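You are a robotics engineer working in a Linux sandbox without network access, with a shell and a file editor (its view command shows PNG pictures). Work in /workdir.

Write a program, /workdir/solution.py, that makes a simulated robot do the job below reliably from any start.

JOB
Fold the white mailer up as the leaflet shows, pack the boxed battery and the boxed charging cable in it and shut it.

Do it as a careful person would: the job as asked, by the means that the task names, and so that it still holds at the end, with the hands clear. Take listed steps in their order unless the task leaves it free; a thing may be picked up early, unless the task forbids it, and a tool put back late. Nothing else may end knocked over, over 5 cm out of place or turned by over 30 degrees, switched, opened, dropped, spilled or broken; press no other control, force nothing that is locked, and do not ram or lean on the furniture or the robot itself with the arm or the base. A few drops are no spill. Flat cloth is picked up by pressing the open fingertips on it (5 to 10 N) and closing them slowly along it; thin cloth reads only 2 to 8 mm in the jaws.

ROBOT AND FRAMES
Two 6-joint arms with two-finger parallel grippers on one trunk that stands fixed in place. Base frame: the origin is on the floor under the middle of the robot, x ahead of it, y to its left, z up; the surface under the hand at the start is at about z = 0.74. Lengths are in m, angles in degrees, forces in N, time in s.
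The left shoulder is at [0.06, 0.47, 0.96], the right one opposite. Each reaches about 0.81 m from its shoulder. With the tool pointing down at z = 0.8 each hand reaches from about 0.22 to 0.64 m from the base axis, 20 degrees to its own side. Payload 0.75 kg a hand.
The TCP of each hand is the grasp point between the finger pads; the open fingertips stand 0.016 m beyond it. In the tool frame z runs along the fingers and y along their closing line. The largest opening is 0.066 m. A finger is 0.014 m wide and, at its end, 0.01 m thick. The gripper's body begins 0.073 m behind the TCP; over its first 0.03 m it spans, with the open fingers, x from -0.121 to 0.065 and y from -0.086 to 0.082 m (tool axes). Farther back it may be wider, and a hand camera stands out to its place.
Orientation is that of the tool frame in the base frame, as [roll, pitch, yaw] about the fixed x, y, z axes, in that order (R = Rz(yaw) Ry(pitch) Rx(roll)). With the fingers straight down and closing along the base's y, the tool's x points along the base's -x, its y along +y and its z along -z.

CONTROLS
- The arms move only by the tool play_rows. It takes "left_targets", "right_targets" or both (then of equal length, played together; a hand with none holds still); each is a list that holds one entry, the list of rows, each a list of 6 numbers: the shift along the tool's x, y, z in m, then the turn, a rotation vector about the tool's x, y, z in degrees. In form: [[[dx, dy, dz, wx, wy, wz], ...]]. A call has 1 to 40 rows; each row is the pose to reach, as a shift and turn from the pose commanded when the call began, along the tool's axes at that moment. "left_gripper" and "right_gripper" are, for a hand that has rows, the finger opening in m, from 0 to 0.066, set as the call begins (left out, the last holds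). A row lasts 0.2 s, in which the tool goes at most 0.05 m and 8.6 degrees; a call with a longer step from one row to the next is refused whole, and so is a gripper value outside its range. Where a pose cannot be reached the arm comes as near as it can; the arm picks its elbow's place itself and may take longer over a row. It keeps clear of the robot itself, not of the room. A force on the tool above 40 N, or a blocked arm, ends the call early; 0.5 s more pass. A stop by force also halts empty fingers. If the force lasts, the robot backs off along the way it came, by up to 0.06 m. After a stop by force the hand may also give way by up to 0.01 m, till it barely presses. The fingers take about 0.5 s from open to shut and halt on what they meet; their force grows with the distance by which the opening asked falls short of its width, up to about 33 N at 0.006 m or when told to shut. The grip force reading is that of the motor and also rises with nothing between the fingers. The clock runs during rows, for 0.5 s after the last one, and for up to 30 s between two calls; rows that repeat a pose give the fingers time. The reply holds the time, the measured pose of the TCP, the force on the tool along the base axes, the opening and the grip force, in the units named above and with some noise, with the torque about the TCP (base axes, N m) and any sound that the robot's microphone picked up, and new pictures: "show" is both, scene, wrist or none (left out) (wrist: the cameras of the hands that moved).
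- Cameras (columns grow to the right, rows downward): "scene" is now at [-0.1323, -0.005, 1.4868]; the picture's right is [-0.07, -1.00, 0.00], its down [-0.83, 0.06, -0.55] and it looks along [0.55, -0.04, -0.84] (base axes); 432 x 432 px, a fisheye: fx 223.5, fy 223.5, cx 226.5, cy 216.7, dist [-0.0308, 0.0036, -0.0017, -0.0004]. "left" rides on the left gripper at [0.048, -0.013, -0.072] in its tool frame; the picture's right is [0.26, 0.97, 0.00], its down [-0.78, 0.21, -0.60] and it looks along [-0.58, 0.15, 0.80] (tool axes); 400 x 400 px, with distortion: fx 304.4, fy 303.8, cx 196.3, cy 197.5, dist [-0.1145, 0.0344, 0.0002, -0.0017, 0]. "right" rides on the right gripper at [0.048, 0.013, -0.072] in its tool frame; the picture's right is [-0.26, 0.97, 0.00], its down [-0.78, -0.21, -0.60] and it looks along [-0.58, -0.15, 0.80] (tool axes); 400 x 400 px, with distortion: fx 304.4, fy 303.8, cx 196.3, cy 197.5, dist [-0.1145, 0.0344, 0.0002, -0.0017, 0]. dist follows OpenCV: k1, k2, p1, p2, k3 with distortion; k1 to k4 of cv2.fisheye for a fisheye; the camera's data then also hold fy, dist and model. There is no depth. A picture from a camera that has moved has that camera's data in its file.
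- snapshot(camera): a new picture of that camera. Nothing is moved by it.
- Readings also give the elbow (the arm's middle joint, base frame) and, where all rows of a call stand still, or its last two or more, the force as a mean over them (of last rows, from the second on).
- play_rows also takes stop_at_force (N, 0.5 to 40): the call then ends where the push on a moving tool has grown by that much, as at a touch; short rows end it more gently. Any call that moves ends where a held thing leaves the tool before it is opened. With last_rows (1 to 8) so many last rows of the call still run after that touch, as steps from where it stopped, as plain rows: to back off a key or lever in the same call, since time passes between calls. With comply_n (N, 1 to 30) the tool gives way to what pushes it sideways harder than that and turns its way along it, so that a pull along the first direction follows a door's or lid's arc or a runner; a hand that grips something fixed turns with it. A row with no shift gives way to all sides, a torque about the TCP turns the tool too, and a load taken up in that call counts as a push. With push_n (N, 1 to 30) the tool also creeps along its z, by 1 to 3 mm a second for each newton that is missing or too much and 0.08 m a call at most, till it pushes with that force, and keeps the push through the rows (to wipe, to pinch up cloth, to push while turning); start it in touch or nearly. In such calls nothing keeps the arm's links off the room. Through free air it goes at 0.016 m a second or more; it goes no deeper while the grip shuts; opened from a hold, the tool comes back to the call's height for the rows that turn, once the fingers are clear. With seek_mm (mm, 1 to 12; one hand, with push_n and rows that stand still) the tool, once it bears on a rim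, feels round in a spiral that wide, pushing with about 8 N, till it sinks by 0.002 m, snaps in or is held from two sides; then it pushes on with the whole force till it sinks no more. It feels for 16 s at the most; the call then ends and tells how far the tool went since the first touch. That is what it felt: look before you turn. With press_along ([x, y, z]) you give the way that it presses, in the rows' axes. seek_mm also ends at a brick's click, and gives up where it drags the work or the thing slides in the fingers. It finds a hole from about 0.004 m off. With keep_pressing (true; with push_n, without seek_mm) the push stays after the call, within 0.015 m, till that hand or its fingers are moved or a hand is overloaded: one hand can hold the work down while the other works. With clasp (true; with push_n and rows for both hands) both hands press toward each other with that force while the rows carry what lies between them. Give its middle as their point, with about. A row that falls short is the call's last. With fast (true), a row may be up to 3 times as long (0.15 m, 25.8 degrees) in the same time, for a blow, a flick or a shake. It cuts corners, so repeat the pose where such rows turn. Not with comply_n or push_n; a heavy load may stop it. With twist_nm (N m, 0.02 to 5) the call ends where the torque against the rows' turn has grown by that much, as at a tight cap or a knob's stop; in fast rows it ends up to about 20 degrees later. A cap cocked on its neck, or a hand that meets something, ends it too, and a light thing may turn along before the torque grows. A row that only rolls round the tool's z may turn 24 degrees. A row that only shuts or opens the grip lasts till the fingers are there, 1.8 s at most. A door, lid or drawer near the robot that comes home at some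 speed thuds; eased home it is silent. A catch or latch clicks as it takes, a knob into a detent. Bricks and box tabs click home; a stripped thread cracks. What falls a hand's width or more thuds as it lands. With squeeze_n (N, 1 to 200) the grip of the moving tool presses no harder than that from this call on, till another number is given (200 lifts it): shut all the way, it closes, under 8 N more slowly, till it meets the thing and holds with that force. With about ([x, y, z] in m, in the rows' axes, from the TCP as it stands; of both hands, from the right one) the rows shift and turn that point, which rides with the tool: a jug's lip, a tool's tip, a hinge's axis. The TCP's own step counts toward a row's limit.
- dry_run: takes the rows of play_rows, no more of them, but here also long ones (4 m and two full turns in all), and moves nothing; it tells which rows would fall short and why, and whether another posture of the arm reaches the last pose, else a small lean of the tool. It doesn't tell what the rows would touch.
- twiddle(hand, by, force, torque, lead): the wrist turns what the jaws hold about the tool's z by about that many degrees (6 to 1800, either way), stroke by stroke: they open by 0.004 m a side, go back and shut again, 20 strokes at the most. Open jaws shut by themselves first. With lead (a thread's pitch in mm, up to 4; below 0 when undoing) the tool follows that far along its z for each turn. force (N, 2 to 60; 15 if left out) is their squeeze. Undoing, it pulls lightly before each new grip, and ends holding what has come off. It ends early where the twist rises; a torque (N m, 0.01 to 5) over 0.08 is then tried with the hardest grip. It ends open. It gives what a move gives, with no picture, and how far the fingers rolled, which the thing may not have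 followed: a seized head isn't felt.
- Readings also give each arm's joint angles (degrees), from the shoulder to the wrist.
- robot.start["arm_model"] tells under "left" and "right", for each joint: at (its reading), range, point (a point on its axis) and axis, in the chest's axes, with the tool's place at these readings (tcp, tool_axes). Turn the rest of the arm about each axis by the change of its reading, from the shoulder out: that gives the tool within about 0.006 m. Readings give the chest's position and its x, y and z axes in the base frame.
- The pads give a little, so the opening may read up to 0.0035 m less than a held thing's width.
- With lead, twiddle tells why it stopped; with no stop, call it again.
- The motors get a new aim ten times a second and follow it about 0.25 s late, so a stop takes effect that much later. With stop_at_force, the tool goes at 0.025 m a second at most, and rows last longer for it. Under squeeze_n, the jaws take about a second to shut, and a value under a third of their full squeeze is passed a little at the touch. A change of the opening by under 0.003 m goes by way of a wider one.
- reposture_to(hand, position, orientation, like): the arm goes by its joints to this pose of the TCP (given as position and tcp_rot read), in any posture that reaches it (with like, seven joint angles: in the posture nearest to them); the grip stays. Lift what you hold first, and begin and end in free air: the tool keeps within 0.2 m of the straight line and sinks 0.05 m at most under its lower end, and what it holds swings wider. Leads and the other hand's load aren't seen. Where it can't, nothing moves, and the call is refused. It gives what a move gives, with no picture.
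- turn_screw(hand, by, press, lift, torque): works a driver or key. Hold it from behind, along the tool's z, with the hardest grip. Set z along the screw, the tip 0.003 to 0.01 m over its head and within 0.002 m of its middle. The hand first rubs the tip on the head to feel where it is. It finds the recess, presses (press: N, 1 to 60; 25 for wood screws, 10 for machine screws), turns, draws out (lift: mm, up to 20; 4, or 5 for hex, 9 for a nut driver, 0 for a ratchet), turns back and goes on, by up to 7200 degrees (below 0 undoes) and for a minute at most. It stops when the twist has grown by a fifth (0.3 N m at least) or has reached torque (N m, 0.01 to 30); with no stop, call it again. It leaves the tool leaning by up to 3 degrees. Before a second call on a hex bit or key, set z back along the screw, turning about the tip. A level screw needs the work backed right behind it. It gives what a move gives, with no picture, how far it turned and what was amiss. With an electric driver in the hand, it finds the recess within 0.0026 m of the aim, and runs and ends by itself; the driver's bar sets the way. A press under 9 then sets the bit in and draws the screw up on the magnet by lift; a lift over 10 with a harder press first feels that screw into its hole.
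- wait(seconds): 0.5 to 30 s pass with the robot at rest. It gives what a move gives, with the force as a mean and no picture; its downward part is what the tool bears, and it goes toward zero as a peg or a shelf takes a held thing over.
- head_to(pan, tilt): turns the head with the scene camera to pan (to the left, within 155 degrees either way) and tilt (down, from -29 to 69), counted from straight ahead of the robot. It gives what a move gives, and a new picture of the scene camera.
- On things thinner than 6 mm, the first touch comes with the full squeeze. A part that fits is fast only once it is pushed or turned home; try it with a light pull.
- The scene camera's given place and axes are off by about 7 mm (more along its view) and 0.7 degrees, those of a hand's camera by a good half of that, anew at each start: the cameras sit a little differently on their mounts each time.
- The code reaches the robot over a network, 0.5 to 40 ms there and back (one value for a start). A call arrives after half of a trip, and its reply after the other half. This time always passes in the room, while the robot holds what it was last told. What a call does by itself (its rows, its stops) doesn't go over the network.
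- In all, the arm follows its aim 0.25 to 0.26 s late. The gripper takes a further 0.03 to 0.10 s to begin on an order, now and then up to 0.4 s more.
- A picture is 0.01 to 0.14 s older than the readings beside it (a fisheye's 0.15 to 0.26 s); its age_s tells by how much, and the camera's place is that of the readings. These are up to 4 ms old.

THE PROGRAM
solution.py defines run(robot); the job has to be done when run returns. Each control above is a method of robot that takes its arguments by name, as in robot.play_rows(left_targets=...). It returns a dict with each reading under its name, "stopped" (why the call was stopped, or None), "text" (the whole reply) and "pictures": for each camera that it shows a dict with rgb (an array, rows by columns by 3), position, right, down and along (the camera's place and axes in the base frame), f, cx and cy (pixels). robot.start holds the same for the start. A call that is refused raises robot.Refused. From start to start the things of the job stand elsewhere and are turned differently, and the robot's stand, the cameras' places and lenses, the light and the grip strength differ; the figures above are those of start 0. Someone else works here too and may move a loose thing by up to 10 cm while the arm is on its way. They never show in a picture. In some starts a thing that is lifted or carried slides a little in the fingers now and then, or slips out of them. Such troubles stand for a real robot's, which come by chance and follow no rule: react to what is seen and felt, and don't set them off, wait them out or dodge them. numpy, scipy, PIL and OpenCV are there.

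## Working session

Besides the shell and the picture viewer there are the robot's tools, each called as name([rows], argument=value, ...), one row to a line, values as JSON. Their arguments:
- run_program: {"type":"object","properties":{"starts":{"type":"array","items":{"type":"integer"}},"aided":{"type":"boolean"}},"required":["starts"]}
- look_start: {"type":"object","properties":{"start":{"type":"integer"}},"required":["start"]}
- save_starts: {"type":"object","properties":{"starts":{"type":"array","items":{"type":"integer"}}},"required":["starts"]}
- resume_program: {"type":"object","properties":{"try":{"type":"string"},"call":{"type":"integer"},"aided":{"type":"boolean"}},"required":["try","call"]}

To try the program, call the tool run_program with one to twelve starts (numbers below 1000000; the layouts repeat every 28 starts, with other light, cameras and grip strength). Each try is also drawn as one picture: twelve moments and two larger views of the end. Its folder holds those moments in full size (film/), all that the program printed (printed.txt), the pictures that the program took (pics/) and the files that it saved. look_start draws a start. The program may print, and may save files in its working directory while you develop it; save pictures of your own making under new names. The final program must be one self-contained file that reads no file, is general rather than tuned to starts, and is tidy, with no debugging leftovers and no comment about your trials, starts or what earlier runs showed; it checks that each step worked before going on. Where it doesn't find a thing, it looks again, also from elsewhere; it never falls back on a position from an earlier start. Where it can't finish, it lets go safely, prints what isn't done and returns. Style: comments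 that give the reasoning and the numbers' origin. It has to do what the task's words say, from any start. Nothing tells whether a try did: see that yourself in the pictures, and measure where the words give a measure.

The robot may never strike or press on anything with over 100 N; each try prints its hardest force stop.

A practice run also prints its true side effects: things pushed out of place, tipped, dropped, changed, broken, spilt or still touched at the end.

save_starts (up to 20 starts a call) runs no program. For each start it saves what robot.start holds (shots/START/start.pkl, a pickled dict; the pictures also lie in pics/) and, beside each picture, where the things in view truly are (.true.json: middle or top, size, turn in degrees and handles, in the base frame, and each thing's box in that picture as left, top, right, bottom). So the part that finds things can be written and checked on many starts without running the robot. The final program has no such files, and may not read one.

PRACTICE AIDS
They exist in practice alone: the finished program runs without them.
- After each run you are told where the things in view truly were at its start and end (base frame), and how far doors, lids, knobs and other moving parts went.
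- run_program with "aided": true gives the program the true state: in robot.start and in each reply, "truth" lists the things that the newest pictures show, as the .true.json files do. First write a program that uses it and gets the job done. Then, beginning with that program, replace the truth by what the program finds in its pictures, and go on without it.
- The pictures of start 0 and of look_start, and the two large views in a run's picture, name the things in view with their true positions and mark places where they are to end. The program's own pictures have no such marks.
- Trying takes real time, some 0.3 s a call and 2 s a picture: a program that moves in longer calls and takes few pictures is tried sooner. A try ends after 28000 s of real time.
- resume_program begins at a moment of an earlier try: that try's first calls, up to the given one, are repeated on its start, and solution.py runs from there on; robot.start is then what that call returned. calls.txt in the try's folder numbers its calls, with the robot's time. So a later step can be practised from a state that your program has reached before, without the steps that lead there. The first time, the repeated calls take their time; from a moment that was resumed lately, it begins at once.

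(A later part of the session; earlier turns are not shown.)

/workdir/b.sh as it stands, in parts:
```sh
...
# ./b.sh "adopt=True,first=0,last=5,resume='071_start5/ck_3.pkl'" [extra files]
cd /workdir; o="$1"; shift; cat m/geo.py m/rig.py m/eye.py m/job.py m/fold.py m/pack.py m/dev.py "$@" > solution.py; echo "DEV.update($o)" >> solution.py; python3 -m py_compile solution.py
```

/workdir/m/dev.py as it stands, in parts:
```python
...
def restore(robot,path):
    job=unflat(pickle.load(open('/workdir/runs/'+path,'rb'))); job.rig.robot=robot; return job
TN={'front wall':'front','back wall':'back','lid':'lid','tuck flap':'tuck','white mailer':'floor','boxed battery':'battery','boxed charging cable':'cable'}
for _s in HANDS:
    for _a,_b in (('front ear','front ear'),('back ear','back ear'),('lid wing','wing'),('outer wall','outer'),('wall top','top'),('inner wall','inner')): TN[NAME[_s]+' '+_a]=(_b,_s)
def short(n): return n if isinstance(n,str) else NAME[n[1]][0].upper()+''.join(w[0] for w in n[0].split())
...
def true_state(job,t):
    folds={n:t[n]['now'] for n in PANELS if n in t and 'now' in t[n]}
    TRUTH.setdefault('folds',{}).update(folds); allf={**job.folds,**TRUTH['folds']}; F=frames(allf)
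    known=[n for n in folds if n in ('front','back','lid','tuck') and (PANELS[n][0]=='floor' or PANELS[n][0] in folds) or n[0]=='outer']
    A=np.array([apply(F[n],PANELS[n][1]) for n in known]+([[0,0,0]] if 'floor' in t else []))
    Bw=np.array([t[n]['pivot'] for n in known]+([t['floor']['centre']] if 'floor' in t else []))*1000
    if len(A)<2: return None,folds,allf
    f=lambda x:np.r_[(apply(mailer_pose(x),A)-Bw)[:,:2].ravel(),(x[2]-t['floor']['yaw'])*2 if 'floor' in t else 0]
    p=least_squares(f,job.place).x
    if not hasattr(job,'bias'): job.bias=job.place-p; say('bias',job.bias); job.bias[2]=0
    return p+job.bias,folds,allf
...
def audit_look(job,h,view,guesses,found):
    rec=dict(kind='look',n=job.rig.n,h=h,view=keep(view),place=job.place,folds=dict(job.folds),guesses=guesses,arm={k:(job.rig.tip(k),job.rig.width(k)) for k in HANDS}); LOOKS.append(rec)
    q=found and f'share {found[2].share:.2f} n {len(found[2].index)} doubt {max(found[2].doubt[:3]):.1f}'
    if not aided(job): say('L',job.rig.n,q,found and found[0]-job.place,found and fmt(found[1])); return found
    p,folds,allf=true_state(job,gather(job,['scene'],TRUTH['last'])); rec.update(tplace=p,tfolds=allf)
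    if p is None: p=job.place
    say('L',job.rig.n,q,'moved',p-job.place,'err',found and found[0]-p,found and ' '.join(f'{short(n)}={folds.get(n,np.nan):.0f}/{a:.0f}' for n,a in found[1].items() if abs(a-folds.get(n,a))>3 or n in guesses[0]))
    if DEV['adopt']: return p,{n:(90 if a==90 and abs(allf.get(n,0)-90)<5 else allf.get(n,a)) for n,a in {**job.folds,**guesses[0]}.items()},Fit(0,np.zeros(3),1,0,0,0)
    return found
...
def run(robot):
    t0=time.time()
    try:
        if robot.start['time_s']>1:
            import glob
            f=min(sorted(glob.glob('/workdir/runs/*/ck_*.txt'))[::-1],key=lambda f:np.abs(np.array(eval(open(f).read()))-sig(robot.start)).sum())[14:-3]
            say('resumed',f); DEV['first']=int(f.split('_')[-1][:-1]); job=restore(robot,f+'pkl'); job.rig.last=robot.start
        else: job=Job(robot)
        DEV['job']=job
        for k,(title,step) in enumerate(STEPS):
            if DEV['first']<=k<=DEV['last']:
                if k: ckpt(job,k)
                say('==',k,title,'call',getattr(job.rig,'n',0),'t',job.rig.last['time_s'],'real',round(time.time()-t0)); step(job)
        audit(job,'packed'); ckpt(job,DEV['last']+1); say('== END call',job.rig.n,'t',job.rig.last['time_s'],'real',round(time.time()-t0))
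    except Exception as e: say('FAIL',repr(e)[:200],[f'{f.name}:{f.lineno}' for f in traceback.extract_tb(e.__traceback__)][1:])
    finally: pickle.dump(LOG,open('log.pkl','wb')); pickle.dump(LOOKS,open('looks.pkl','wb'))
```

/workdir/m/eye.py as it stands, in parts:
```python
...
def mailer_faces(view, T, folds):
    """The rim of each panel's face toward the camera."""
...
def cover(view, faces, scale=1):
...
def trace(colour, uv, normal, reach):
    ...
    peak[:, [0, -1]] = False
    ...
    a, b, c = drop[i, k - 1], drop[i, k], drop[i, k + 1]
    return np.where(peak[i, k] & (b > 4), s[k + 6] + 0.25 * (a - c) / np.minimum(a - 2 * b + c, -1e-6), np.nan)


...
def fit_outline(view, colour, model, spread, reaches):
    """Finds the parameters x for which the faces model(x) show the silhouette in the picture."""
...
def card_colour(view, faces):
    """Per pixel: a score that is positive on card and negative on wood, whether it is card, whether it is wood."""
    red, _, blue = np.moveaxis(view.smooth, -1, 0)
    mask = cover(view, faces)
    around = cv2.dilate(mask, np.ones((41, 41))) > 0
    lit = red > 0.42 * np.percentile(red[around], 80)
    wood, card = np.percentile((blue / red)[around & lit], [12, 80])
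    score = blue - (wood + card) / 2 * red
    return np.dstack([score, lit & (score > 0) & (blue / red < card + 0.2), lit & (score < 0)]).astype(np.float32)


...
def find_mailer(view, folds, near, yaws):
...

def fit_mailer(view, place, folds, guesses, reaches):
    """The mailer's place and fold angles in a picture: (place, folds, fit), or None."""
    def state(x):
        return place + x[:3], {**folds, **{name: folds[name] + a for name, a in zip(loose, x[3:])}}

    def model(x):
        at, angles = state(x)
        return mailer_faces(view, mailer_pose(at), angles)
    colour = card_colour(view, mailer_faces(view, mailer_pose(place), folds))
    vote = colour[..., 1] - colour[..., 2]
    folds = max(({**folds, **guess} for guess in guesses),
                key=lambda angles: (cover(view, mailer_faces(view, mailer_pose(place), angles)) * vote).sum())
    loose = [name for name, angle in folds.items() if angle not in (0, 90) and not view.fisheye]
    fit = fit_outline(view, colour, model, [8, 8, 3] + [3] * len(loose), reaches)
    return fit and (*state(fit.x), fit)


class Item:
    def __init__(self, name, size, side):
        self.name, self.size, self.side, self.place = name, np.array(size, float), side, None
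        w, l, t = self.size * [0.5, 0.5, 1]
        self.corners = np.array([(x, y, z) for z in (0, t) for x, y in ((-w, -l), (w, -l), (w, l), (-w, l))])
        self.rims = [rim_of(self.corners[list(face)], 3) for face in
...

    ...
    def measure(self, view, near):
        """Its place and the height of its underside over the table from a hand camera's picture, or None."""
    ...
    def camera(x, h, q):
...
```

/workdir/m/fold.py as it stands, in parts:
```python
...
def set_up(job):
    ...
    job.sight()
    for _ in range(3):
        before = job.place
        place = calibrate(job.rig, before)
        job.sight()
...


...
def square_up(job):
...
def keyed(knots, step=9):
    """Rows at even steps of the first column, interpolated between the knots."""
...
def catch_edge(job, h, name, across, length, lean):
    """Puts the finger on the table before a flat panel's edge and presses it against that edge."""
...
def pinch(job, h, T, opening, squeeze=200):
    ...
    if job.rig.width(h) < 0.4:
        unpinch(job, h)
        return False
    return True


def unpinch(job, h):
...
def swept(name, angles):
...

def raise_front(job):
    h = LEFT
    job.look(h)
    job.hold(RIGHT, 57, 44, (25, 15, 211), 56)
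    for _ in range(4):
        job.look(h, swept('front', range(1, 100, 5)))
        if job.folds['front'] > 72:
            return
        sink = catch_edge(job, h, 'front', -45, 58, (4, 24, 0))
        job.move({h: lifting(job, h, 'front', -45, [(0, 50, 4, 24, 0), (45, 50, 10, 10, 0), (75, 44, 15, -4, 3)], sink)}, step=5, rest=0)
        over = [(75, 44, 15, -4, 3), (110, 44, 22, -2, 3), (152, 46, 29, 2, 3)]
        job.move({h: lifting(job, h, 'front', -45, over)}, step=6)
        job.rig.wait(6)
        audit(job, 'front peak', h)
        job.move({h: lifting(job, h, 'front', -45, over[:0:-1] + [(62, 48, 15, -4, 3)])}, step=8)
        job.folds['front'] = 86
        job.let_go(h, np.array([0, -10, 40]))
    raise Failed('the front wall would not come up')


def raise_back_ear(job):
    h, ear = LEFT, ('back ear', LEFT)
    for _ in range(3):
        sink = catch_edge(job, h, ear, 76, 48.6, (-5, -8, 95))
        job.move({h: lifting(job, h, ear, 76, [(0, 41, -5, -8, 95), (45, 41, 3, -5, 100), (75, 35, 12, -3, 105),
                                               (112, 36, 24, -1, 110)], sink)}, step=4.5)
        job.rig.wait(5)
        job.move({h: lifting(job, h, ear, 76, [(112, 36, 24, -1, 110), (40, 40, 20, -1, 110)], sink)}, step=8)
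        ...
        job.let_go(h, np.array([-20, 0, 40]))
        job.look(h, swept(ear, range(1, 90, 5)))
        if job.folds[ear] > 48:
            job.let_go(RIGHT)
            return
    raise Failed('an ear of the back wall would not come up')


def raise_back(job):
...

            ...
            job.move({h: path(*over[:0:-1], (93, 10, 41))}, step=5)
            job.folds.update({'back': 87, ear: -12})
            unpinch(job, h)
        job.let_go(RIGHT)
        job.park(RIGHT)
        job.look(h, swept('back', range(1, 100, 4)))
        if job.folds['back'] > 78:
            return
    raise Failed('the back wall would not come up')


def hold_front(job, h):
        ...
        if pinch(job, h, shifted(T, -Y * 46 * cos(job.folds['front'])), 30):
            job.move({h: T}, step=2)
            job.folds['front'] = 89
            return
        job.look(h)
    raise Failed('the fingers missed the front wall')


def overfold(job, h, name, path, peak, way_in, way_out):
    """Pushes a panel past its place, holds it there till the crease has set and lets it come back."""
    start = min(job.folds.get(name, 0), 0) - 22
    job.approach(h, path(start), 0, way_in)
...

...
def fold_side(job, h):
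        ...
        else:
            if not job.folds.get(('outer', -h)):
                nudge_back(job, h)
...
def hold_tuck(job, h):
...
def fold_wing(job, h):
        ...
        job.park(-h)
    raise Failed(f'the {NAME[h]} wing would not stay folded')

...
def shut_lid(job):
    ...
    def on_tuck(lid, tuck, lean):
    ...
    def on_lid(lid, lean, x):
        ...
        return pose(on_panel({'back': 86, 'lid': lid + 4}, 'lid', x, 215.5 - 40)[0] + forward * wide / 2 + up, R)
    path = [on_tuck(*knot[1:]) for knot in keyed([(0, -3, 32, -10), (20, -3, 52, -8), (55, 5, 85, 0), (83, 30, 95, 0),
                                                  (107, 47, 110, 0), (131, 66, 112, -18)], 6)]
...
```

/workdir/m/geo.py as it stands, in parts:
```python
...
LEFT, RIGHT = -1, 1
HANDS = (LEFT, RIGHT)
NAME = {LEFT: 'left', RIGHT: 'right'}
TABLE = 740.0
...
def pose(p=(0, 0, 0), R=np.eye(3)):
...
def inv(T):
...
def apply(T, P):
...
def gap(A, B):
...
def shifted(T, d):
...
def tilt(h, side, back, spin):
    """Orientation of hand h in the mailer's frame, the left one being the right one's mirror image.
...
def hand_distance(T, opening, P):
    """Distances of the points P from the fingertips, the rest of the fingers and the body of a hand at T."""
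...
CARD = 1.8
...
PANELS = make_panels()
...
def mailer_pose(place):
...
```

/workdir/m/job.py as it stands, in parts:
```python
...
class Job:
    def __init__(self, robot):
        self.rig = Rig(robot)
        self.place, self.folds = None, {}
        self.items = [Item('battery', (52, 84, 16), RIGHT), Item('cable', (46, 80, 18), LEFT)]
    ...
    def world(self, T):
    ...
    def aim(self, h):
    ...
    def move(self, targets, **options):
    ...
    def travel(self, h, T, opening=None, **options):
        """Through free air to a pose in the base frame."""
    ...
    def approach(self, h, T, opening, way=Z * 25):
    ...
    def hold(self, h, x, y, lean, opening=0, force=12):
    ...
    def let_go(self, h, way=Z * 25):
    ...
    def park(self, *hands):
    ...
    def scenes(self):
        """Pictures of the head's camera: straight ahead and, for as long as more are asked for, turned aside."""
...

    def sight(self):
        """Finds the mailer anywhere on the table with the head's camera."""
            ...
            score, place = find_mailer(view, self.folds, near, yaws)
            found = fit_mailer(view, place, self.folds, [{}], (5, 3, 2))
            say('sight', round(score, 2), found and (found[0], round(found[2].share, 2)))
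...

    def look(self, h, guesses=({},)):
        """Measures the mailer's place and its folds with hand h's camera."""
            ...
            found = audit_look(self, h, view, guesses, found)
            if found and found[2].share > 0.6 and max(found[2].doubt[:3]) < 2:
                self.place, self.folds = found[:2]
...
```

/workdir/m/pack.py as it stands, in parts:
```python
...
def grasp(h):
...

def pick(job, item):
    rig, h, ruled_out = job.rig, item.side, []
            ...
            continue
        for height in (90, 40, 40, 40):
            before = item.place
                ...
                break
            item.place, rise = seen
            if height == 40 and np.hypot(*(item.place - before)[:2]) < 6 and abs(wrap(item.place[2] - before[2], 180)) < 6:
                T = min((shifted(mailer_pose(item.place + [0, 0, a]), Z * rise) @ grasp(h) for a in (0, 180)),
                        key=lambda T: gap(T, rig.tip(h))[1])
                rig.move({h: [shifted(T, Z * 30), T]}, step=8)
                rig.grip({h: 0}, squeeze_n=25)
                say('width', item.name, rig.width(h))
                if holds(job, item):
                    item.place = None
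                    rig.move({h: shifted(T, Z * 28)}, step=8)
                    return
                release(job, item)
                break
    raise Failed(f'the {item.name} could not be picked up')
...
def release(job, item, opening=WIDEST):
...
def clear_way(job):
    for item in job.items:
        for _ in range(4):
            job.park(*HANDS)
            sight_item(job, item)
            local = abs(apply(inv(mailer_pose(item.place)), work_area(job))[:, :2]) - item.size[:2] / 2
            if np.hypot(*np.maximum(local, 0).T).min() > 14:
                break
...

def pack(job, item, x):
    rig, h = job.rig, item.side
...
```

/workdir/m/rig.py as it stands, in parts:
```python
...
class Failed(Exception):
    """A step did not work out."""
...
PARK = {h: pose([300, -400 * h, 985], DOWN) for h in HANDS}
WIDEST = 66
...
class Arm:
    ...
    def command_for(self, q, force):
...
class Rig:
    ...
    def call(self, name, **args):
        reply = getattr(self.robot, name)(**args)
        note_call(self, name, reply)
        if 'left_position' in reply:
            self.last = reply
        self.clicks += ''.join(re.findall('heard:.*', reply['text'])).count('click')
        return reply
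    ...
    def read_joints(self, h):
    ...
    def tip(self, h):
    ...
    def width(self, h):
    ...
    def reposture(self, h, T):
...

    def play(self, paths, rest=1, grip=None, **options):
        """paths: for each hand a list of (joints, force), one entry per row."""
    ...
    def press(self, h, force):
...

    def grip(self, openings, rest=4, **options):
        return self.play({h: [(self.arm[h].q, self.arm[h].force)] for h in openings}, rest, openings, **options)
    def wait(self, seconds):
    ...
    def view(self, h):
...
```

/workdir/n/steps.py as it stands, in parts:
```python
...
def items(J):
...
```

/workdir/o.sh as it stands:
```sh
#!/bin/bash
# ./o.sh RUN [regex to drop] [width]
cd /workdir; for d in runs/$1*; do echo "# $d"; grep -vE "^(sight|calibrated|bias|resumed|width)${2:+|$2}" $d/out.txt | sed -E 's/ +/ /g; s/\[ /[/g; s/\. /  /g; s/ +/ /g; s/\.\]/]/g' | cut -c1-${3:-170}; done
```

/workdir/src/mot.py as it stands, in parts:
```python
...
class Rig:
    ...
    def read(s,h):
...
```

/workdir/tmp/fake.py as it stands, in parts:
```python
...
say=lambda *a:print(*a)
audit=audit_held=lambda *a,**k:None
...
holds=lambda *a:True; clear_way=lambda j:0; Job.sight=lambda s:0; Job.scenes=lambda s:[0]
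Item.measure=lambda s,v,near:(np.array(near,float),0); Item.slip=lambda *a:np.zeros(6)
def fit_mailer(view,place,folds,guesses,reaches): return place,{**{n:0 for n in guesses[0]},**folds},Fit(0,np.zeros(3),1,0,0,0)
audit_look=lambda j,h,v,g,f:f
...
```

View /workdir/tmp/a.png

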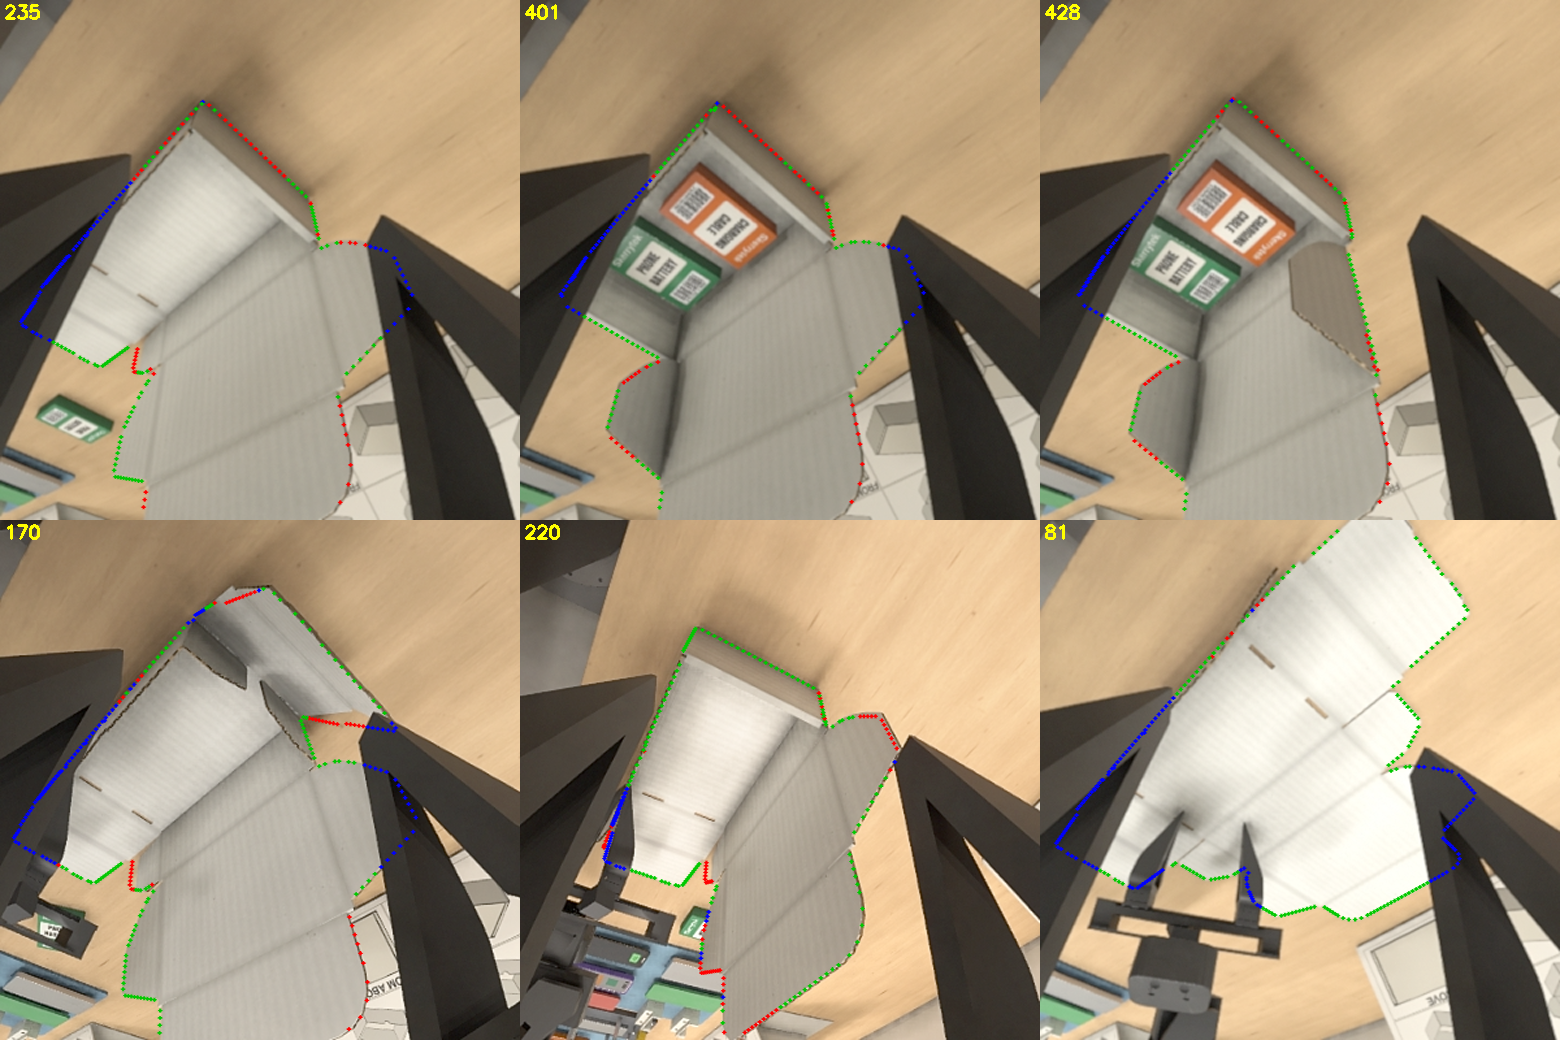

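```bash
cd /workdir; export OMP_NUM_THREADS=1; python3 - <<'E'
import re
def sub(f,a,b,c=1):
    s=open(f).read(); assert s.count(a)>=1,(f,a); open(f,'w').write(s.replace(a,b) if c==0 else s.replace(a,b,c))
s=open('m/eye.py').read()
a=s.index("    red, _, blue = np.moveaxis(view.smooth, -1, 0)\n    mask = cover(view, faces)"); b=s.index("    return np.dstack([score, lit & (score > 0) & (blue")
s=s[:a]+'''    red, _, blue = np.moveaxis(view.smooth, -1, 0)
    around = cv2.dilate(cover(view, faces), np.ones((41, 41))) > 0
    light = red / np.percentile(red[around], 95)
    lit = light > 0.3
    wood, card = np.percentile((blue / red)[around & lit], [12, 80])
    score = blue - (wood + 0.02 + 0.12 * light) * red
'''+s[b:]
a=s.index("def fit_mailer"); b=s.index("class Item:")
s=s[:a]+'''def fit_mailer(view, place, folds, guesses, reaches):
    """The mailer's place and fold angles in a picture: (place, folds, fit), or None."""
    def faces(at, angles):
        return mailer_faces(view, mailer_pose(at), angles)

    def refine(start):
        def state(x):
            return place + x[:3], {**start, **{name: start[name] + a for name, a in zip(loose, x[3:])}}
        loose = [name for name, angle in start.items() if angle not in (0, 90) and not view.fisheye]
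        fit = fit_outline(view, colour, lambda x: faces(*state(x)), [8, 8, 3] + [3] * len(loose), reaches)
        return fit and (*state(fit.x), fit)
    colour = card_colour(view, faces(place, folds))
    found = refine(folds)
    if guesses:
        vote, at = colour[..., 1] - colour[..., 2], found[0] if found and found[2].share > 0.5 else place
        other = refine(max(({**folds, **guess} for guess in guesses), key=lambda angles: (cover(view, faces(at, angles)) * vote).sum()))
        if not found or other and other[2].share > found[2].share + 0.02:
            return other
    return found


'''+s[b:]
s=s.replace("peak[i, k] & (b > 4)","peak[i, k] & (b > 2)")
open('m/eye.py','w').write(s)
sub('m/job.py',"fit_mailer(view, place, self.folds, [{}], (5, 3, 2))","fit_mailer(view, place, self.folds, [], (5, 3, 2))")
sub('m/job.py',"def look(self, h, guesses=({},)):","def look(self, h, guesses=()):")
sub('m/job.py',"found[2].share > 0.6 and max","found[2].share > 0.55 and max")
sub('m/dev.py',"or n in guesses[0]))","or n in (guesses or [{}])[0]))")
sub('m/dev.py',"{**job.folds,**guesses[0]}","{**job.folds,**(guesses or [{}])[0]}")
sub('m/dev.py',"if not hasattr(job,'bias'): job.bias=job.place-p; say('bias',job.bias); job.bias[2]=0","if not job.bias.any() and not job.folds: job.bias=job.place-p; say('bias',job.bias); job.bias[2]=0")
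sub('m/dev.py',"else: job=Job(robot)","else: job=Job(robot); job.bias=np.zeros(3)")
sub('m/rig.py',"    def grip(self, openings","""    def steady(self, h):
        self.press(h, -2 * Z)
        self.arm[h].lag = np.zeros(6)
        self.play({h: [(self.arm[h].q, self.arm[h].force)]}, rest=0)

    def grip(self, openings""")
sub('m/fold.py',"""            job.move({h: T}, step=2)
            job.folds['front'] = 89
""","""            job.move({h: T}, step=2)
            job.rig.steady(h)
            job.folds['front'] = 89
""")
sub('m/fold.py',"""        if job.folds['front'] > 72:
            return
""","""        if job.folds['front'] > 72:
            job.folds['front'] = min(job.folds['front'], 86)
            return
""")
sub('m/fold.py',"        job.folds['front'] = 86\n","        job.folds.update({'front': 86, ('front ear', LEFT): -9, ('front ear', RIGHT): -9})\n")
sub('m/fold.py',"job.folds.update({'back': 87, ear: -12})","job.folds.update({'back': 87, ear: -12, ('back ear', RIGHT): -9})")
sub('m/fold.py',"start = min(job.folds.get(name, 0), 0) - 22","start = min(job.folds.get(name, 0) - 18, -22)")
s=open('m/fold.py').read()
a=s.index("    for _ in range(4):\n        job.look(h, swept(wing"); b=s.index("    raise Failed(f'the {NAME[h]} wing")
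s=s[:a]+'''    for _ in range(4):
        job.park(h)
        job.look(-h, swept(wing, range(1, 100, 10)))
        if job.folds.get(wing, 0) > 70:
            return
        hold_tuck(job, -h)
        job.rig.steady(-h)
        overfold(job, h, wing, path, 162, np.array([h * 30, 5, 15]), np.array([h * 25, 0, 10]))
        job.folds[wing] = 94
        unpinch(job, -h)
'''+s[b:]
open('m/fold.py','w').write(s)
E
grep -n "job.folds\[" m/fold.py; sed -i 's/r\[.guesses.\],(24/[g for g in r["guesses"] if g],(24/' tmp/evl.py tmp/lk.py tmp/lk2.py; ./b.sh ""; python3 tmp/evl.py 074; cat tmp/fake.py
```

```text
122:        if job.folds['front'] > 72:
123:            job.folds['front'] = min(job.folds['front'], 86)
145:        job.folds[ear] = 62
148:        if job.folds[ear] > 48:
163:        start = (wall, job.folds[ear], np.interp(wall, (0, 70), (23, 41)))
174:        if job.folds['back'] > 78:
182:        if pinch(job, h, shifted(T, -Y * 46 * cos(job.folds['front'])), 30):
185:            job.folds['front'] = 89
200:    job.folds[name] = 88
210:            return pushing({wall: np.interp(a, (0, 90), (job.folds[wall], 92)), ear: a}, ear, h * (88.4 + along), sign * (53.6 + up), R)
242:    job.folds['back'] = 88
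287:        outer = job.folds['outer', h]
306:    return pinching({'back': job.folds['back'], 'lid': lid, 'tuck': tuck}, 'tuck', h * 35, 215.5 + 24, 76, h)
322:        return pushing({'back': job.folds['back'], wing: a}, wing, h * (82.3 + 36), 111.6 + 60, R)
331:        job.folds[wing] = 94
346:        job.folds['tuck'] = 52
349:        if job.folds['tuck'] > 35:
381:    if job.folds['lid'] < 86:
074_start11:142 -1 share 0.70 n 119 doubt 0.5 [ 0.4  0.3 -1.1] 
074_start11:217 -1 share 0.71 n 94 doubt 0.5 [ 1.1 -1.5 -0.9] Li=109/90
074_start11:220 -1 share 0.67 n 132 doubt 0.5 [ 0.8 -1.9 -0.9] Li=109/90
074_start16:235 -1 share 0.71 n 98 doubt 1.0 [ 1.2 -1.4 -0.3] Li=108/90
074_start16:401 -1 share 0.76 n 89 doubt 0.9 [ 2.6 -1.4  0. ] 
074_start16:452 -1 share 0.80 n 96 doubt 0.9 [ 2.7 -1.1 -0.5] Lw=96/88
074_start4:170 -1 share 0.63 n 104 doubt 0.9 [ 0.8 -1.4 -0. ] Lo=91/50
074_start4:173 -1 share 0.59 n 117 doubt 1.0 [ 0.7 -1.9 -0.6] Lo=91/50
074_start4:177 -1 share 0.60 n 96 doubt 0.9 [ 1.  -1.8 -0.1] Lo=91/50
-1 61 share [0.67, 0.78, 0.84] med err [0.79, 0.55, 0.52] 90% [1.7, 1.38, 0.87]
1 14 share [0.76, 0.87, 0.89] med err [0.2, 1.02, 0.33] 90% [0.53, 1.69, 0.49]
# offline: run the steps against a robot that does exactly what is asked (finds planning errors). args: start x y yaw home_x
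import sys,time,pickle,glob
exec(open('/workdir/solution.py').read())
np.set_printoptions(precision=1,suppress=True,linewidth=200)
say=lambda *a:print(*a)
audit=audit_held=lambda *a,**k:None
def fcall(self,name,**args):
    self.n=getattr(self,'n',0)+1
    return {**self.last,'stopped':None}
Rig.call=fcall; Rig.read_joints=lambda self,h:self.arm[h].q; Rig.view=lambda s,h:None; Rig.width=lambda s,h:1
holds=lambda *a:True; clear_way=lambda j:0; Job.sight=lambda s:0; Job.scenes=lambda s:[0]
Item.measure=lambda s,v,near:(np.array(near,float),0); Item.slip=lambda *a:np.zeros(6)
def fit_mailer(view,place,folds,guesses,reaches): return place,{**{n:0 for n in guesses[0]},**folds},Fit(0,np.zeros(3),1,0,0,0)
audit_look=lambda j,h,v,g,f:f
class R: start=pickle.load(open('/workdir/shots/5/start.pkl','rb'))
for place,home,its in eval(sys.argv[1]) if len(sys.argv)>1 else [((304,-8,-81),(345,0,-90),((323,-343,127),(296,302,161)))]:
    Item.find=lambda s,*a:(1,np.array(its[s.name=='cable'],float))
    job=Job(R); job.place=np.array(place,float); job.home=np.array(home,float); t=time.time()
    for h in HANDS: job.rig.arm[h].q=ik(h,PARK[h]); job.rig.arm[h].adopt(PARK[h],ik(h,PARK[h]))
    try:
        for title,step in STEPS[1:int(sys.argv[2]) if len(sys.argv)>2 else 99]: step(job)
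        print(place,home,'ok',job.rig.n,round(time.time()-t,1),'s')
    except Exception as e: print(place,home,'FAIL',title,repr(e)[:200],[f'{f.name}:{f.lineno}' for f in traceback.extract_tb(e.__traceback__)][1:])
```

```bash
cd /workdir; export OMP_NUM_THREADS=1; grep -hE "^(I|H|width|spot|T [0-9]+ packed)" runs/074_start9/out.txt runs/074_start16/out.txt runs/074_start11/out.txt | cut -c1-200; ./o.sh 074_start16 | sed -n '/== 9/,$p' | head -24
```

```text
I 299 battery score 0.48 share 0.88 n 152 z -1.2 err [-0.1  0.7 -0.6]
I 301 battery score 0.48 share 0.96 n 159 z -1.1 err [ 0.   0.7 -0.6]
width battery 50.9
H 307 battery w 50.9 ((0.91), ([ 0.7,  0.1,  0.8,  0.1, -0.5,  0.1])) (([ 0.8, -0.5,  2.7]), 0)
I 315 battery score 0.43 share 0.81 n 114 z 1.2 err [ 1.   0.5 -0.4]
T 317 packed off [ 0.5 -0.9 -0.1] [ 1. -2. -1.] Rt=89 Ri=91 ('battery', ([46.9,  1.1, 10. ]), 2) ('cable', ([-327.3,  -97.7,    9. ]), 66)
I 332 cable score 0.51 share 0.89 n 134 z 0.1 err [-0.7  0.6 -0.1]
I 334 cable score 0.48 share 0.82 n 127 z -0.4 err [-0.6  0.8  0.1]
width cable 44.3
H 340 cable w 44.3 ((0.84), ([ 0.3,  0.6,  0.8, -0.8,  0.5,  0.2])) (([-0.1,  1.2,  2. ]), 0)
I 346 cable score 0.34 share 0.55 n 83 z 2.1 err [-0.5 -0.1 -0.2]
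T 348 packed off [ 0.9 -0.5  0.2] [-0. -1. -0.]  ('battery', ([46.6,  1.7, 10. ]), 2) ('cable', ([-25.5,   3.1,  11. ]), 0)
spot battery 444 -326 75.12559
I 30 battery score 0.55 share 0.99 n 178 z -0.1 err [-2.1  1.7 -0. ]
I 32 battery score 0.54 share 1.00 n 180 z -0.2 err [-2.3  1.4 -0. ]
width battery 51.1
spot cable 308 326 73.575195
I 47 cable score 0.48 share 0.80 n 113 z -0.0 err [-0.2 -0.5 -0.2]
I 49 cable score 0.48 share 0.91 n 122 z -0.6 err [ 0.  -0.7 -0.2]
width cable 44.5
I 326 battery score 0.60 share 0.99 n 183 z -0.1 err [-1.3  2.6 -0.3]
I 328 battery score 0.59 share 0.99 n 175 z 0.1 err [-1.5  2.6 -0.2]
width battery 51.1
H 334 battery w 51.1 ((0.96), ([ 1.4,  0.2,  0.9, -0.4,  0.1, -0.1])) (([1.9, 0.7, 3.6]), 1)
I 342 battery score 0.42 share 0.81 n 116 z -0.3 err [-0.5  0.3 -0.4]
T 344 packed off [ 0.1 -1.7  0.5] [ 1. -1.  2.] Rt=90 Ri=90 ('battery', ([46.5,  2.4, 10. ]), 4) ('cable', ([-334.4,  -19.6,    9. ]), -2)
I 353 cable score 0.53 share 0.92 n 155 z -1.2 err [ 0.7 -0.  -0.9]
I 355 cable score 0.52 share 0.81 n 119 z -1.3 err [ 0.9 -0.4 -0.7]
width cable 44.3
H 361 cable w 44.3 ((0.82), ([0.5, 0. , 0.4, 0. , 1. , 0.1])) (([-1.2, -1.1,  0.6]), 0)
I 367 cable score 0.27 share 0.55 n 81 z 2.7 err [ 1.5 -0.7 -0.4]
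T 369 packed off [-2.3 -0.3  0.8] [0. 0. 1.]  ('battery', ([44.9,  0.3, 10. ]), 4) ('cable', ([-26.1,   2. ,  11. ]), 1)
spot battery 476 -258 75.12559
I 28 battery score 0.56 share 0.99 n 185 z 0.4 err [ 0.1  1.4 -1.2]
I 30 battery score 0.54 share 1.00 n 172 z 0.7 err [ 0.1  1.  -1.2]
width battery 51.4
== 9 right wing call 370 t 795.7 real 1609
L 373 share 0.91 n 104 doubt 0.5 moved [-2.3 -0.3 0.9] err [-0.1 1.9 -0.4] Rw=0/1
T 380 pinch w1.0 off [0.2 -1.9 0.5] [0 -2 1] 
T 387 peak ('wing', 1) off [-1.3 -1.6 -0.4] [2 0 -3] Rw=164
L 397 share 0.87 n 110 doubt 0.5 moved [-1.2 -1.6 -0.5] err [-0.3 1.5 -0.3] Rw=96/91
== 10 left wing call 398 t 852.6 real 1722
L 402 share 0.58 n 64 doubt 1.0 moved [0.4 -1.3 0.3] err [3.1 -0.2 -0.1] Rw=96/92 Lw=1/1
L 405 share 0.76 n 151 doubt 0.8 moved [0.4 -1.3 0.3] err [-0.8 -1.1 -0.3] Rw=96/93 Lw=1/1
T 412 pinch w1.1 off [0.7 0.9 0.3] [-2 -1 0] Rw=96
T 419 peak ('wing', -1) off [-1.9 -0.2 1.7] [-0 0 -2] lid=-0 Lw=163
L 429 share 0.64 n 79 doubt 1.0 moved [-1.8 -0 1.6] err [0.8 -0.3 -1 ] Lw=96/60
T 436 pinch w1.3 off [-1.4 0.7 0.7] [-3 -2 0] lid=-2 tuck=1 Lw=96
T 443 peak ('wing', -1) off [-1.3 0.9 0.5] [-0 0 -2] Lw=160
L 453 share 0.65 n 84 doubt 0.9 moved [-1.4 1.1 0.6] err [2.1 -0.3 -1.1] Lw=96/61
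T 460 pinch w1.1 off [-2.1 0.3 1.1] [-2 -1 1] Lw=96
T 467 peak ('wing', -1) off [-2.2 0.5 0.8] [-1 0 -2] Lw=162
L 477 share 0.65 n 87 doubt 1.0 moved [-2.3 0.7 0.4] err [1.8 -0.4 -0.5] Lw=96/61
T 484 pinch w1.1 off [-1.6 0.5 0.6] [-2 -2 -0] Lw=96
T 491 peak ('wing', -1) off [-1.8 0.4 0.5] [1 -0 -2] Lw=160
FAIL Failed('the left wing would not stay folded') ['<lambda>:1436', 'fold_wing:1230']
```

```bash
cd /workdir; export OMP_NUM_THREADS=1; python3 tmp/lk.py 074_start9:315,346,307 074_start16:342,367,361
```

```text
307 [ 0.7  0.1  0.8  0.1 -0.5  0.1] 0.91
315 [1.3 1.5 0.6 1.2] 0.81
346 [ 1.2  1.3 -1.2  2.1] 0.55
342 [ 2.6  0.   0.6 -0.3] 0.81
361 [0.5 0.  0.4 0.  1.  0.1] 0.82
367 [0.2 1.5 3.6 2.7] 0.55
```

View /workdir/tmp/a.png

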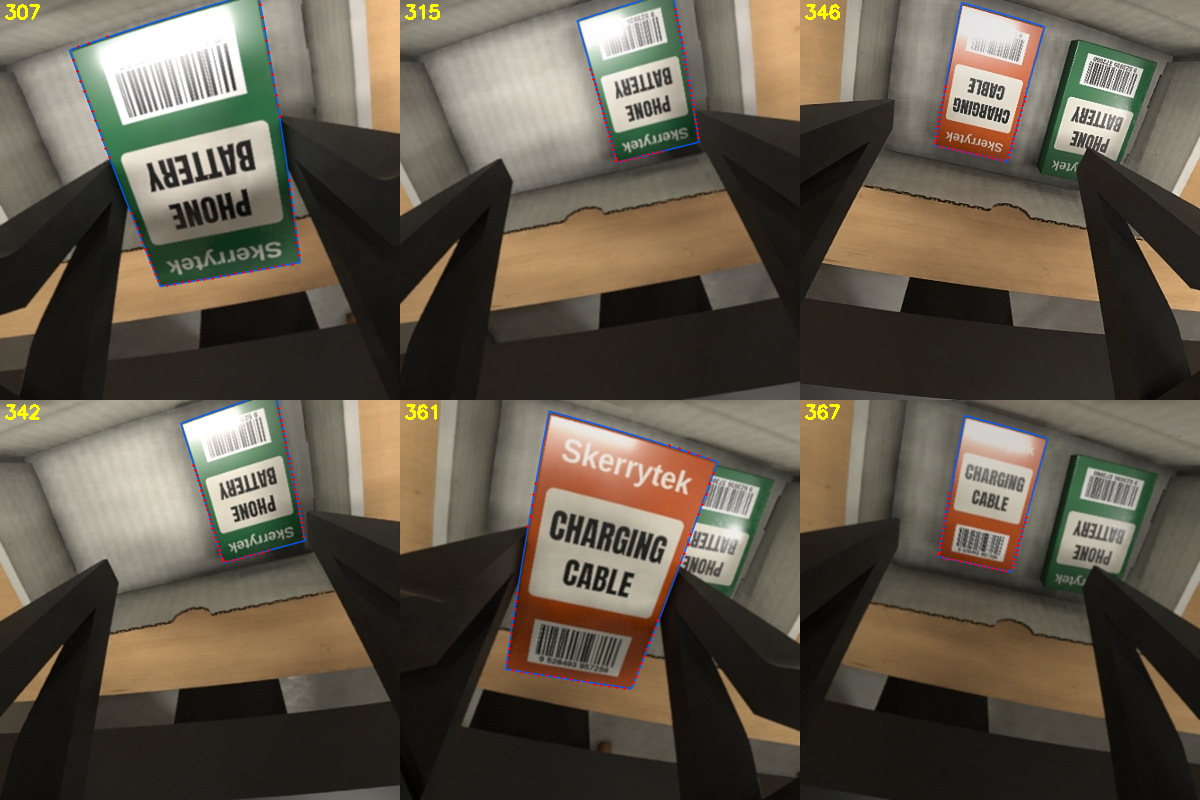

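```bash
cd /workdir; export OMP_NUM_THREADS=1; python3 - <<'E'
def sub(f,a,b,c=1):
    s=open(f).read(); assert s.count(a)>=1,(f,a); open(f,'w').write(s.replace(a,b) if c==0 else s.replace(a,b,c))
def cut(f,a,b,new):
    s=open(f).read(); i=s.index(a); j=s.index(b,i) if b else len(s); open(f,'w').write(s[:i]+new+s[j:])
# rig
sub('m/rig.py',"        reply = getattr(self.robot, name)(**args)\n","""        try:
            reply = getattr(self.robot, name)(**args)
        except self.robot.Refused as refusal:
            raise Failed(str(refusal))
""")
sub('m/rig.py',"    def play(self, paths","""    def resync(self, h):
        arm = self.arm[h]
        arm.pulled, arm.lag = self.read_joints(h), np.zeros(6)
        self.reposture(h, arm.command_for(arm.pulled, np.zeros(3)))

    def play(self, paths""")
# job
sub('m/job.py',"self.place, self.folds = None, {}","self.place, self.folds = None, dict.fromkeys(PANELS, 0)")
cut('m/job.py',"    def sight(self):",None,'''    def sight(self, guesses=()):
        """Finds the mailer anywhere on the table with the head's camera."""
        near, yaws = ((350, 0), range(-180, 180, 3)) if self.place is None else (self.place[:2], self.place[2] + np.arange(-45, 46, 3))
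        for view in self.scenes():
            for guess in [{}, *guesses[::len(guesses) // 5 + 1]]:
                folds = {**self.folds, **guess}
                score, place = find_mailer(view, folds, near, yaws)
                found = fit_mailer(view, place, folds, [], (5, 3, 2))
                say('sight', round(score, 2), found and (found[0], round(found[2].share, 2)))
                if found and score > 0.35 and found[2].share > 0.6:
                    self.place, self.folds = found[:2]
                    return
        raise Failed('the mailer is not to be seen')

    def look(self, h, guesses=()):
        """Measures the mailer's place and its folds with hand h's camera and returns the picture."""
        expected = self.place
        for attempt, (x, y, z, spin) in enumerate([(130, -40, 185, 150), (150, -20, 215, 165)] * 2):
            if attempt == 2:
                self.sight(guesses)
                if any(abs(self.place - expected) > [20, 20, 10]):
                    raise Failed('the mailer has been moved')
            self.travel(h, self.world(pose([h * x, y, z], tilt(h, 0, 0, spin))), WIDEST)
            view = self.rig.view(h)
            found = fit_mailer(view, self.place, self.folds, guesses, (24, 12, 6, 3))
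            found = audit_look(self, h, view, guesses, found)
            if found and found[2].share > 0.55 and max(found[2].doubt[:3]) < 2:
                self.place, self.folds = found[:2]
                return view
        raise Failed('the mailer does not look as it should')
''')
# fold
f='m/fold.py'
for a in ("'back'","name","'lid'","'tuck'","wing"): sub(f,f"job.folds.get({a}, 0)",f"job.folds[{a}]",0)
sub(f,"job.folds.get(('outer', -h))","job.folds['outer', -h] > 80")
sub(f,"if not job.folds['outer', -h] > 80:","if job.folds['outer', -h] < 80:")
cut(f,"def raise_front(job):","        sink = catch_edge(job, h, 'front'",'''def raise_front(job):
    h, angles = LEFT, swept('front', range(1, 100, 5))
    job.look(h, angles)
    job.hold(RIGHT, 57, 44, (25, 15, 211), 56)
    for _ in range(4):
        job.look(h, angles)
        if job.folds['front'] > 72:
            job.folds['front'] = min(job.folds['front'], 86)
            return raise_back_ear(job)
''')
cut(f,"def raise_back_ear(job):","        sink = catch_edge",'''def raise_back_ear(job):
    h, ear = LEFT, ('back ear', LEFT)
    for _ in range(4):
        job.look(h, swept(ear, range(1, 90, 5)))
        if job.folds[ear] > 48:
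            return job.let_go(RIGHT)
''')
cut(f,"        job.look(h, swept(ear, range(1, 90, 5)))\n        if job.folds[ear] > 48:\n            job.let_go(RIGHT)","    raise Failed('an ear","")
sub(f,"""    for _ in range(3):
        job.hold(RIGHT, 180,""","""    for _ in range(4):
        job.look(h, swept('back', range(1, 100, 4)))
        if job.folds['back'] > 78:
            return
        job.hold(RIGHT, 180,""")
sub(f,"""        job.park(RIGHT)
        job.look(h, swept('back', range(1, 100, 4)))
        if job.folds['back'] > 78:
            return
""","        job.park(RIGHT)\n")
sub(f,"def overfold(",'''def bring_home(job):
    """Puts the mailer back in its working place if it has been moved."""
    if all(abs(job.place - job.home) < [15, 18, 7]):
        return
    if job.folds['front'] < 60:
        return square_up(job)
    clear_way(job)
    h = LEFT if job.place[1] > job.home[1] else RIGHT
    hold_front(job, h)
    job.rig.move({h: [mailer_pose(place) @ job.aim(h) for place in np.linspace(job.place, job.home, 6)]}, step=5)
    job.place = job.home
    unpinch(job, h)
    job.park(h)


def overfold(''')
sub(f,"""    for _ in range(3):
        hold_tuck(job, h)
        start""","""    for _ in range(4):
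        job.look(h, swept('tuck', range(1, 80, 10)))
        if job.folds['tuck'] > 35:
            return
        hold_tuck(job, h)
        start""")
sub(f,"""        unpinch(job, h)
        job.look(h, swept('tuck', range(1, 80, 10)))
        if job.folds['tuck'] > 35:
            return
""","        unpinch(job, h)\n")
cut(f,"    path = [on_tuck(",None,'''    knots = keyed([(0, -3, 32, -10), (20, -3, 52, -8), (55, 5, 85, 0), (83, 30, 95, 0), (107, 47, 110, 0), (131, 66, 112, -18)], 6)
    states = [{'lid': lid, 'tuck': tuck} for lid in range(1, 96, 6) for tuck in (55, 70, 85)]
    for _ in range(4):
        job.look(h, states)
        if job.folds['lid'] + job.folds['back'] > 173:
            return
        path = [on_tuck(*knot[1:]) for knot in knots]
        job.approach(h, path[0], wide, Z * 8)
        job.move({h: path}, step=5.5)
        audit(job, 'lid 66', h)
        job.move({h: [on_lid(*knot) for knot in keyed([(66, -18, 5), (76, -2, 5), (90, -2, 25)], 3)]}, step=4)
        job.rig.press(h, -5 * Z)
        job.rig.wait(8)
        audit(job, 'pressed', h)
        job.let_go(h, Z * 60)
        job.folds.update({'lid': 94, 'tuck': 86})
    raise Failed('the lid did not stay shut')
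''')
# pack
f='m/pack.py'
sub(f,"            item.place, rise = seen\n","""            item.place, rise = seen
            if lies_inside(job, item):
                return
""")
sub(f,"for height in (90, 40, 40, 40):","for height in (90, 62, 62, 62):")
sub(f,"if height == 40 and","if height == 62 and")
sub(f,"""                rig.move({h: [shifted(T, Z * 30), T]}, step=8)
""","""                opening = grasp_opening(job, item, T)
                rig.move({h: [shifted(T, Z * 60), T]}, step=8, grip={h: opening})
""")
sub(f,"""                    item.place = None
                    rig.move({h: shifted(T, Z * 28)}, step=8)
""","""                    item.place, item.taken = None, T
                    rig.move({h: shifted(T, Z * (28 if opening == WIDEST else 80))}, step=8)
""")
sub(f,"                release(job, item)\n                break","                release(job, item, opening)\n                break")
sub(f,"def pick(job, item):",'''def corners_in_mailer(job, item):
    return apply(inv(mailer_pose(job.place)) @ mailer_pose(item.place), item.corners)


def lies_inside(job, item):
    return job.folds['outer', RIGHT] > 80 and item.place is not None and (abs(corners_in_mailer(job, item)[:, :2] - [0, 4]) < [80, 51]).all()


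def grasp_opening(job, item, T):
    for opening in (WIDEST, item.size[0] + 7):
        cloud = job.cloud()
        if np.min(hand_distance(T, opening, cloud[cloud[:, 2] > TABLE + 5]), initial=9) > 0:
            return opening
    raise Failed(f'no room for the fingers beside the {item.name}')


def pick(job, item):''')
sub(f,"""    for item in job.items:
        for _ in range(4):
""","""    for item in job.items:
        if lies_inside(job, item):
            item.place = None
            continue
        for _ in range(4):
""")
sub(f,"""        if lies_inside(job, item):
            item.place = None
            continue
""","""        if item.packed:
            continue
""")
sub('m/eye.py',"self.name, self.size, self.side, self.place = name, np.array(size, float), side, None","self.name, self.size, self.side = name, np.array(size, float), side\n        self.place, self.taken, self.packed = None, None, False")
cut(f,"def pack(job, item, x):",None,'''def put_in(job, item):
    rig, h = job.rig, item.side
    others = [corners_in_mailer(job, other) for other in job.items if other.packed]
    x, floor = (h * 24, CARD) if others else (h * 20, CARD)
    if others and (h * others[0][:, 0]).max() > -14:
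        x, floor = np.clip(others[0][:, 0].mean(), -24, 24), CARD + others[0][:, 2].max()
    T, beside = shifted(grasp(h), [x, 2.5, floor]), shifted(grasp(h), [h * 190, -18, 0])
    job.travel(h, job.world(shifted(beside, Z * 30)))
    job.move({h: [shifted(beside, Z * 82), shifted(T, [0, -6, 82 - floor])]}, step=20)
    slip = item.slip(rig.view(h), rig.tip(h) @ inv(grasp(h))) if holds(job, item) else None
    if slip is None or abs(slip[1]) > 15 or abs(slip[3]) > 20:
        job.move({h: [shifted(beside, Z * z) for z in (82, 22, 6)]}, step=15)
        return release(job, item)
    T = shifted(T, [0, -slip[1], max(0, -slip[2])])
    job.move({h: [shifted(T, Z * 60), shifted(T, Z * 8), T]}, step=7)
    rig.grip({h: item.size[0] + 7}, squeeze_n=200)
    job.move({h: shifted(T, [0, -3, 26])}, step=7)
    if not others:
        rig.grip({h: 0})
        job.move({h: [shifted(T, [-h * 46, -3, 26]), shifted(T, [-h * 46, 0, 2]), shifted(T, [-h * 8, 0, 2]),
                      shifted(T, [-h * 13, 0, 4])]}, step=6)
    job.move({h: shifted(T, [0, -10, 95])})


def pack(job, item):
    for _ in range(6):
        seen = item.measure(job.look(item.side), job.place)
        item.place = seen and seen[0]
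        if not lies_inside(job, item):
            pick(job, item)
        if lies_inside(job, item):
            item.packed = True
            audit(job, 'packed', item.side)
            return
        put_in(job, item)
    raise Failed(f'the {item.name} did not get into the mailer')


def withdraw(job):
    """Lets go of whatever the hands hold and takes them out of the way."""
    rig = job.rig
    for h in HANDS:
        try:
            rig.resync(h)
            for item in job.items:
                if item.side == h and item.place is None and item.taken is not None and holds(job, item) and rig.arm[h].opening == 0:
                    job.travel(h, shifted(item.taken, Z * 28))
                    rig.move({h: item.taken}, step=8)
                    release(job, item)
            if rig.arm[h].opening == 0 and rig.width(h) > 0.4:
                rig.grip({h: min(rig.width(h) + 20, WIDEST)}, squeeze_n=200)
            T = rig.arm[h].aim()
            if gap(T, PARK[h])[0] > 50:
                rig.move({h: shifted(T, -T[:3, 2] * 45)}, step=8)
        except Failed as trouble:
            print(f'Letting go with the {NAME[h]} hand: {trouble}')
    for h in HANDS:
        try:
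            job.park(h)
        except Failed as trouble:
            print(f'Parking the {NAME[h]} hand: {trouble}')


STEPS = [('find the mailer', set_up), ('lay it straight', square_up), ('raise the front wall', raise_front),
         ('raise the back wall', raise_back),
         ('lock the left side', lambda job: fold_side(job, LEFT)), ('lock the right side', lambda job: fold_side(job, RIGHT)),
         ('pack the battery', lambda job: pack(job, job.items[0])), ('pack the cable', lambda job: pack(job, job.items[1])),
         ('fold the right wing', lambda job: fold_wing(job, RIGHT)), ('fold the left wing', lambda job: fold_wing(job, LEFT)),
         ('bend the tuck flap', bend_tuck), ('shut the lid', shut_lid), ('take the hands away', lambda job: job.park(*HANDS))]
''')
sub(f,"        if job.folds['outer', RIGHT] > 80 and","",1) if 0 else 0
# dev
f='m/dev.py'
sub(f,"job.rig.robot=robot; return job","""job.rig.robot=robot
    job.folds={**dict.fromkeys(PANELS,0),**job.folds}
    for i in job.items: i.__dict__.setdefault('packed',DEV['first']>7); i.__dict__.setdefault('taken',None)
    return job""")
sub(f,"DEV['first']=int(f.split('_')[-1][:-1]);","DEV['first']=int(f.split('_')[-1][:-1]); DEV['first']-=(f<'075' and DEV['first']>3);")
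sub(f,"and not job.folds:","and not any(job.folds.values()):")
sub(f,"'real',round(time.time()-t0)); step(job)","""'real',round(time.time()-t0))
                for attempt in range(DEV.get('tries',3)):
                    try:
                        if k>1: bring_home(job)
                        step(job); break
                    except Failed as e:
                        say('TROUBLE',job.rig.n,repr(e)[:200],[f'{f.name}:{f.lineno}' for f in traceback.extract_tb(e.__traceback__)][1:]); audit(job,'trouble'); withdraw(job)
                else: raise Failed('gave up')""")
s=open('tmp/fake.py').read()
s=s.replace("return place,{**{n:0 for n in guesses[0]},**folds},Fit","return place,dict(folds),Fit")
s=s.replace("Item.measure=lambda s,v,near:(np.array(near,float),0);","""def fmeasure(s,v,near):
    if near is job.place: return None if s.taken is None else (np.r_[apply(mailer_pose(near),[47 if s.side==1 else -25,2,0])[:2],near[2]],0)
    return np.array(near,float),0
Item.measure=fmeasure;""")
open('tmp/fake.py','w').write(s)
E
./b.sh ""; python3 tmp/fake.py "[((304,-8,-81),(345,0,-90),((323,-343,127),(296,302,161))),((360,30,-100),(370,0,-90),((423,-300,27),(396,302,61)))]"
```

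```text
sight battery 1 [ 323. -343.  127.]
width battery 1
sight cable 1 [296. 302. 161.]
width cable 1
(304, -8, -81) (345, 0, -90) ok 283 24.9 s
sight battery 1 [ 423. -300.   27.]
width battery 1
sight cable 1 [396. 302.  61.]
width cable 1
(360, 30, -100) (370, 0, -90) ok 284 24.7 s
```

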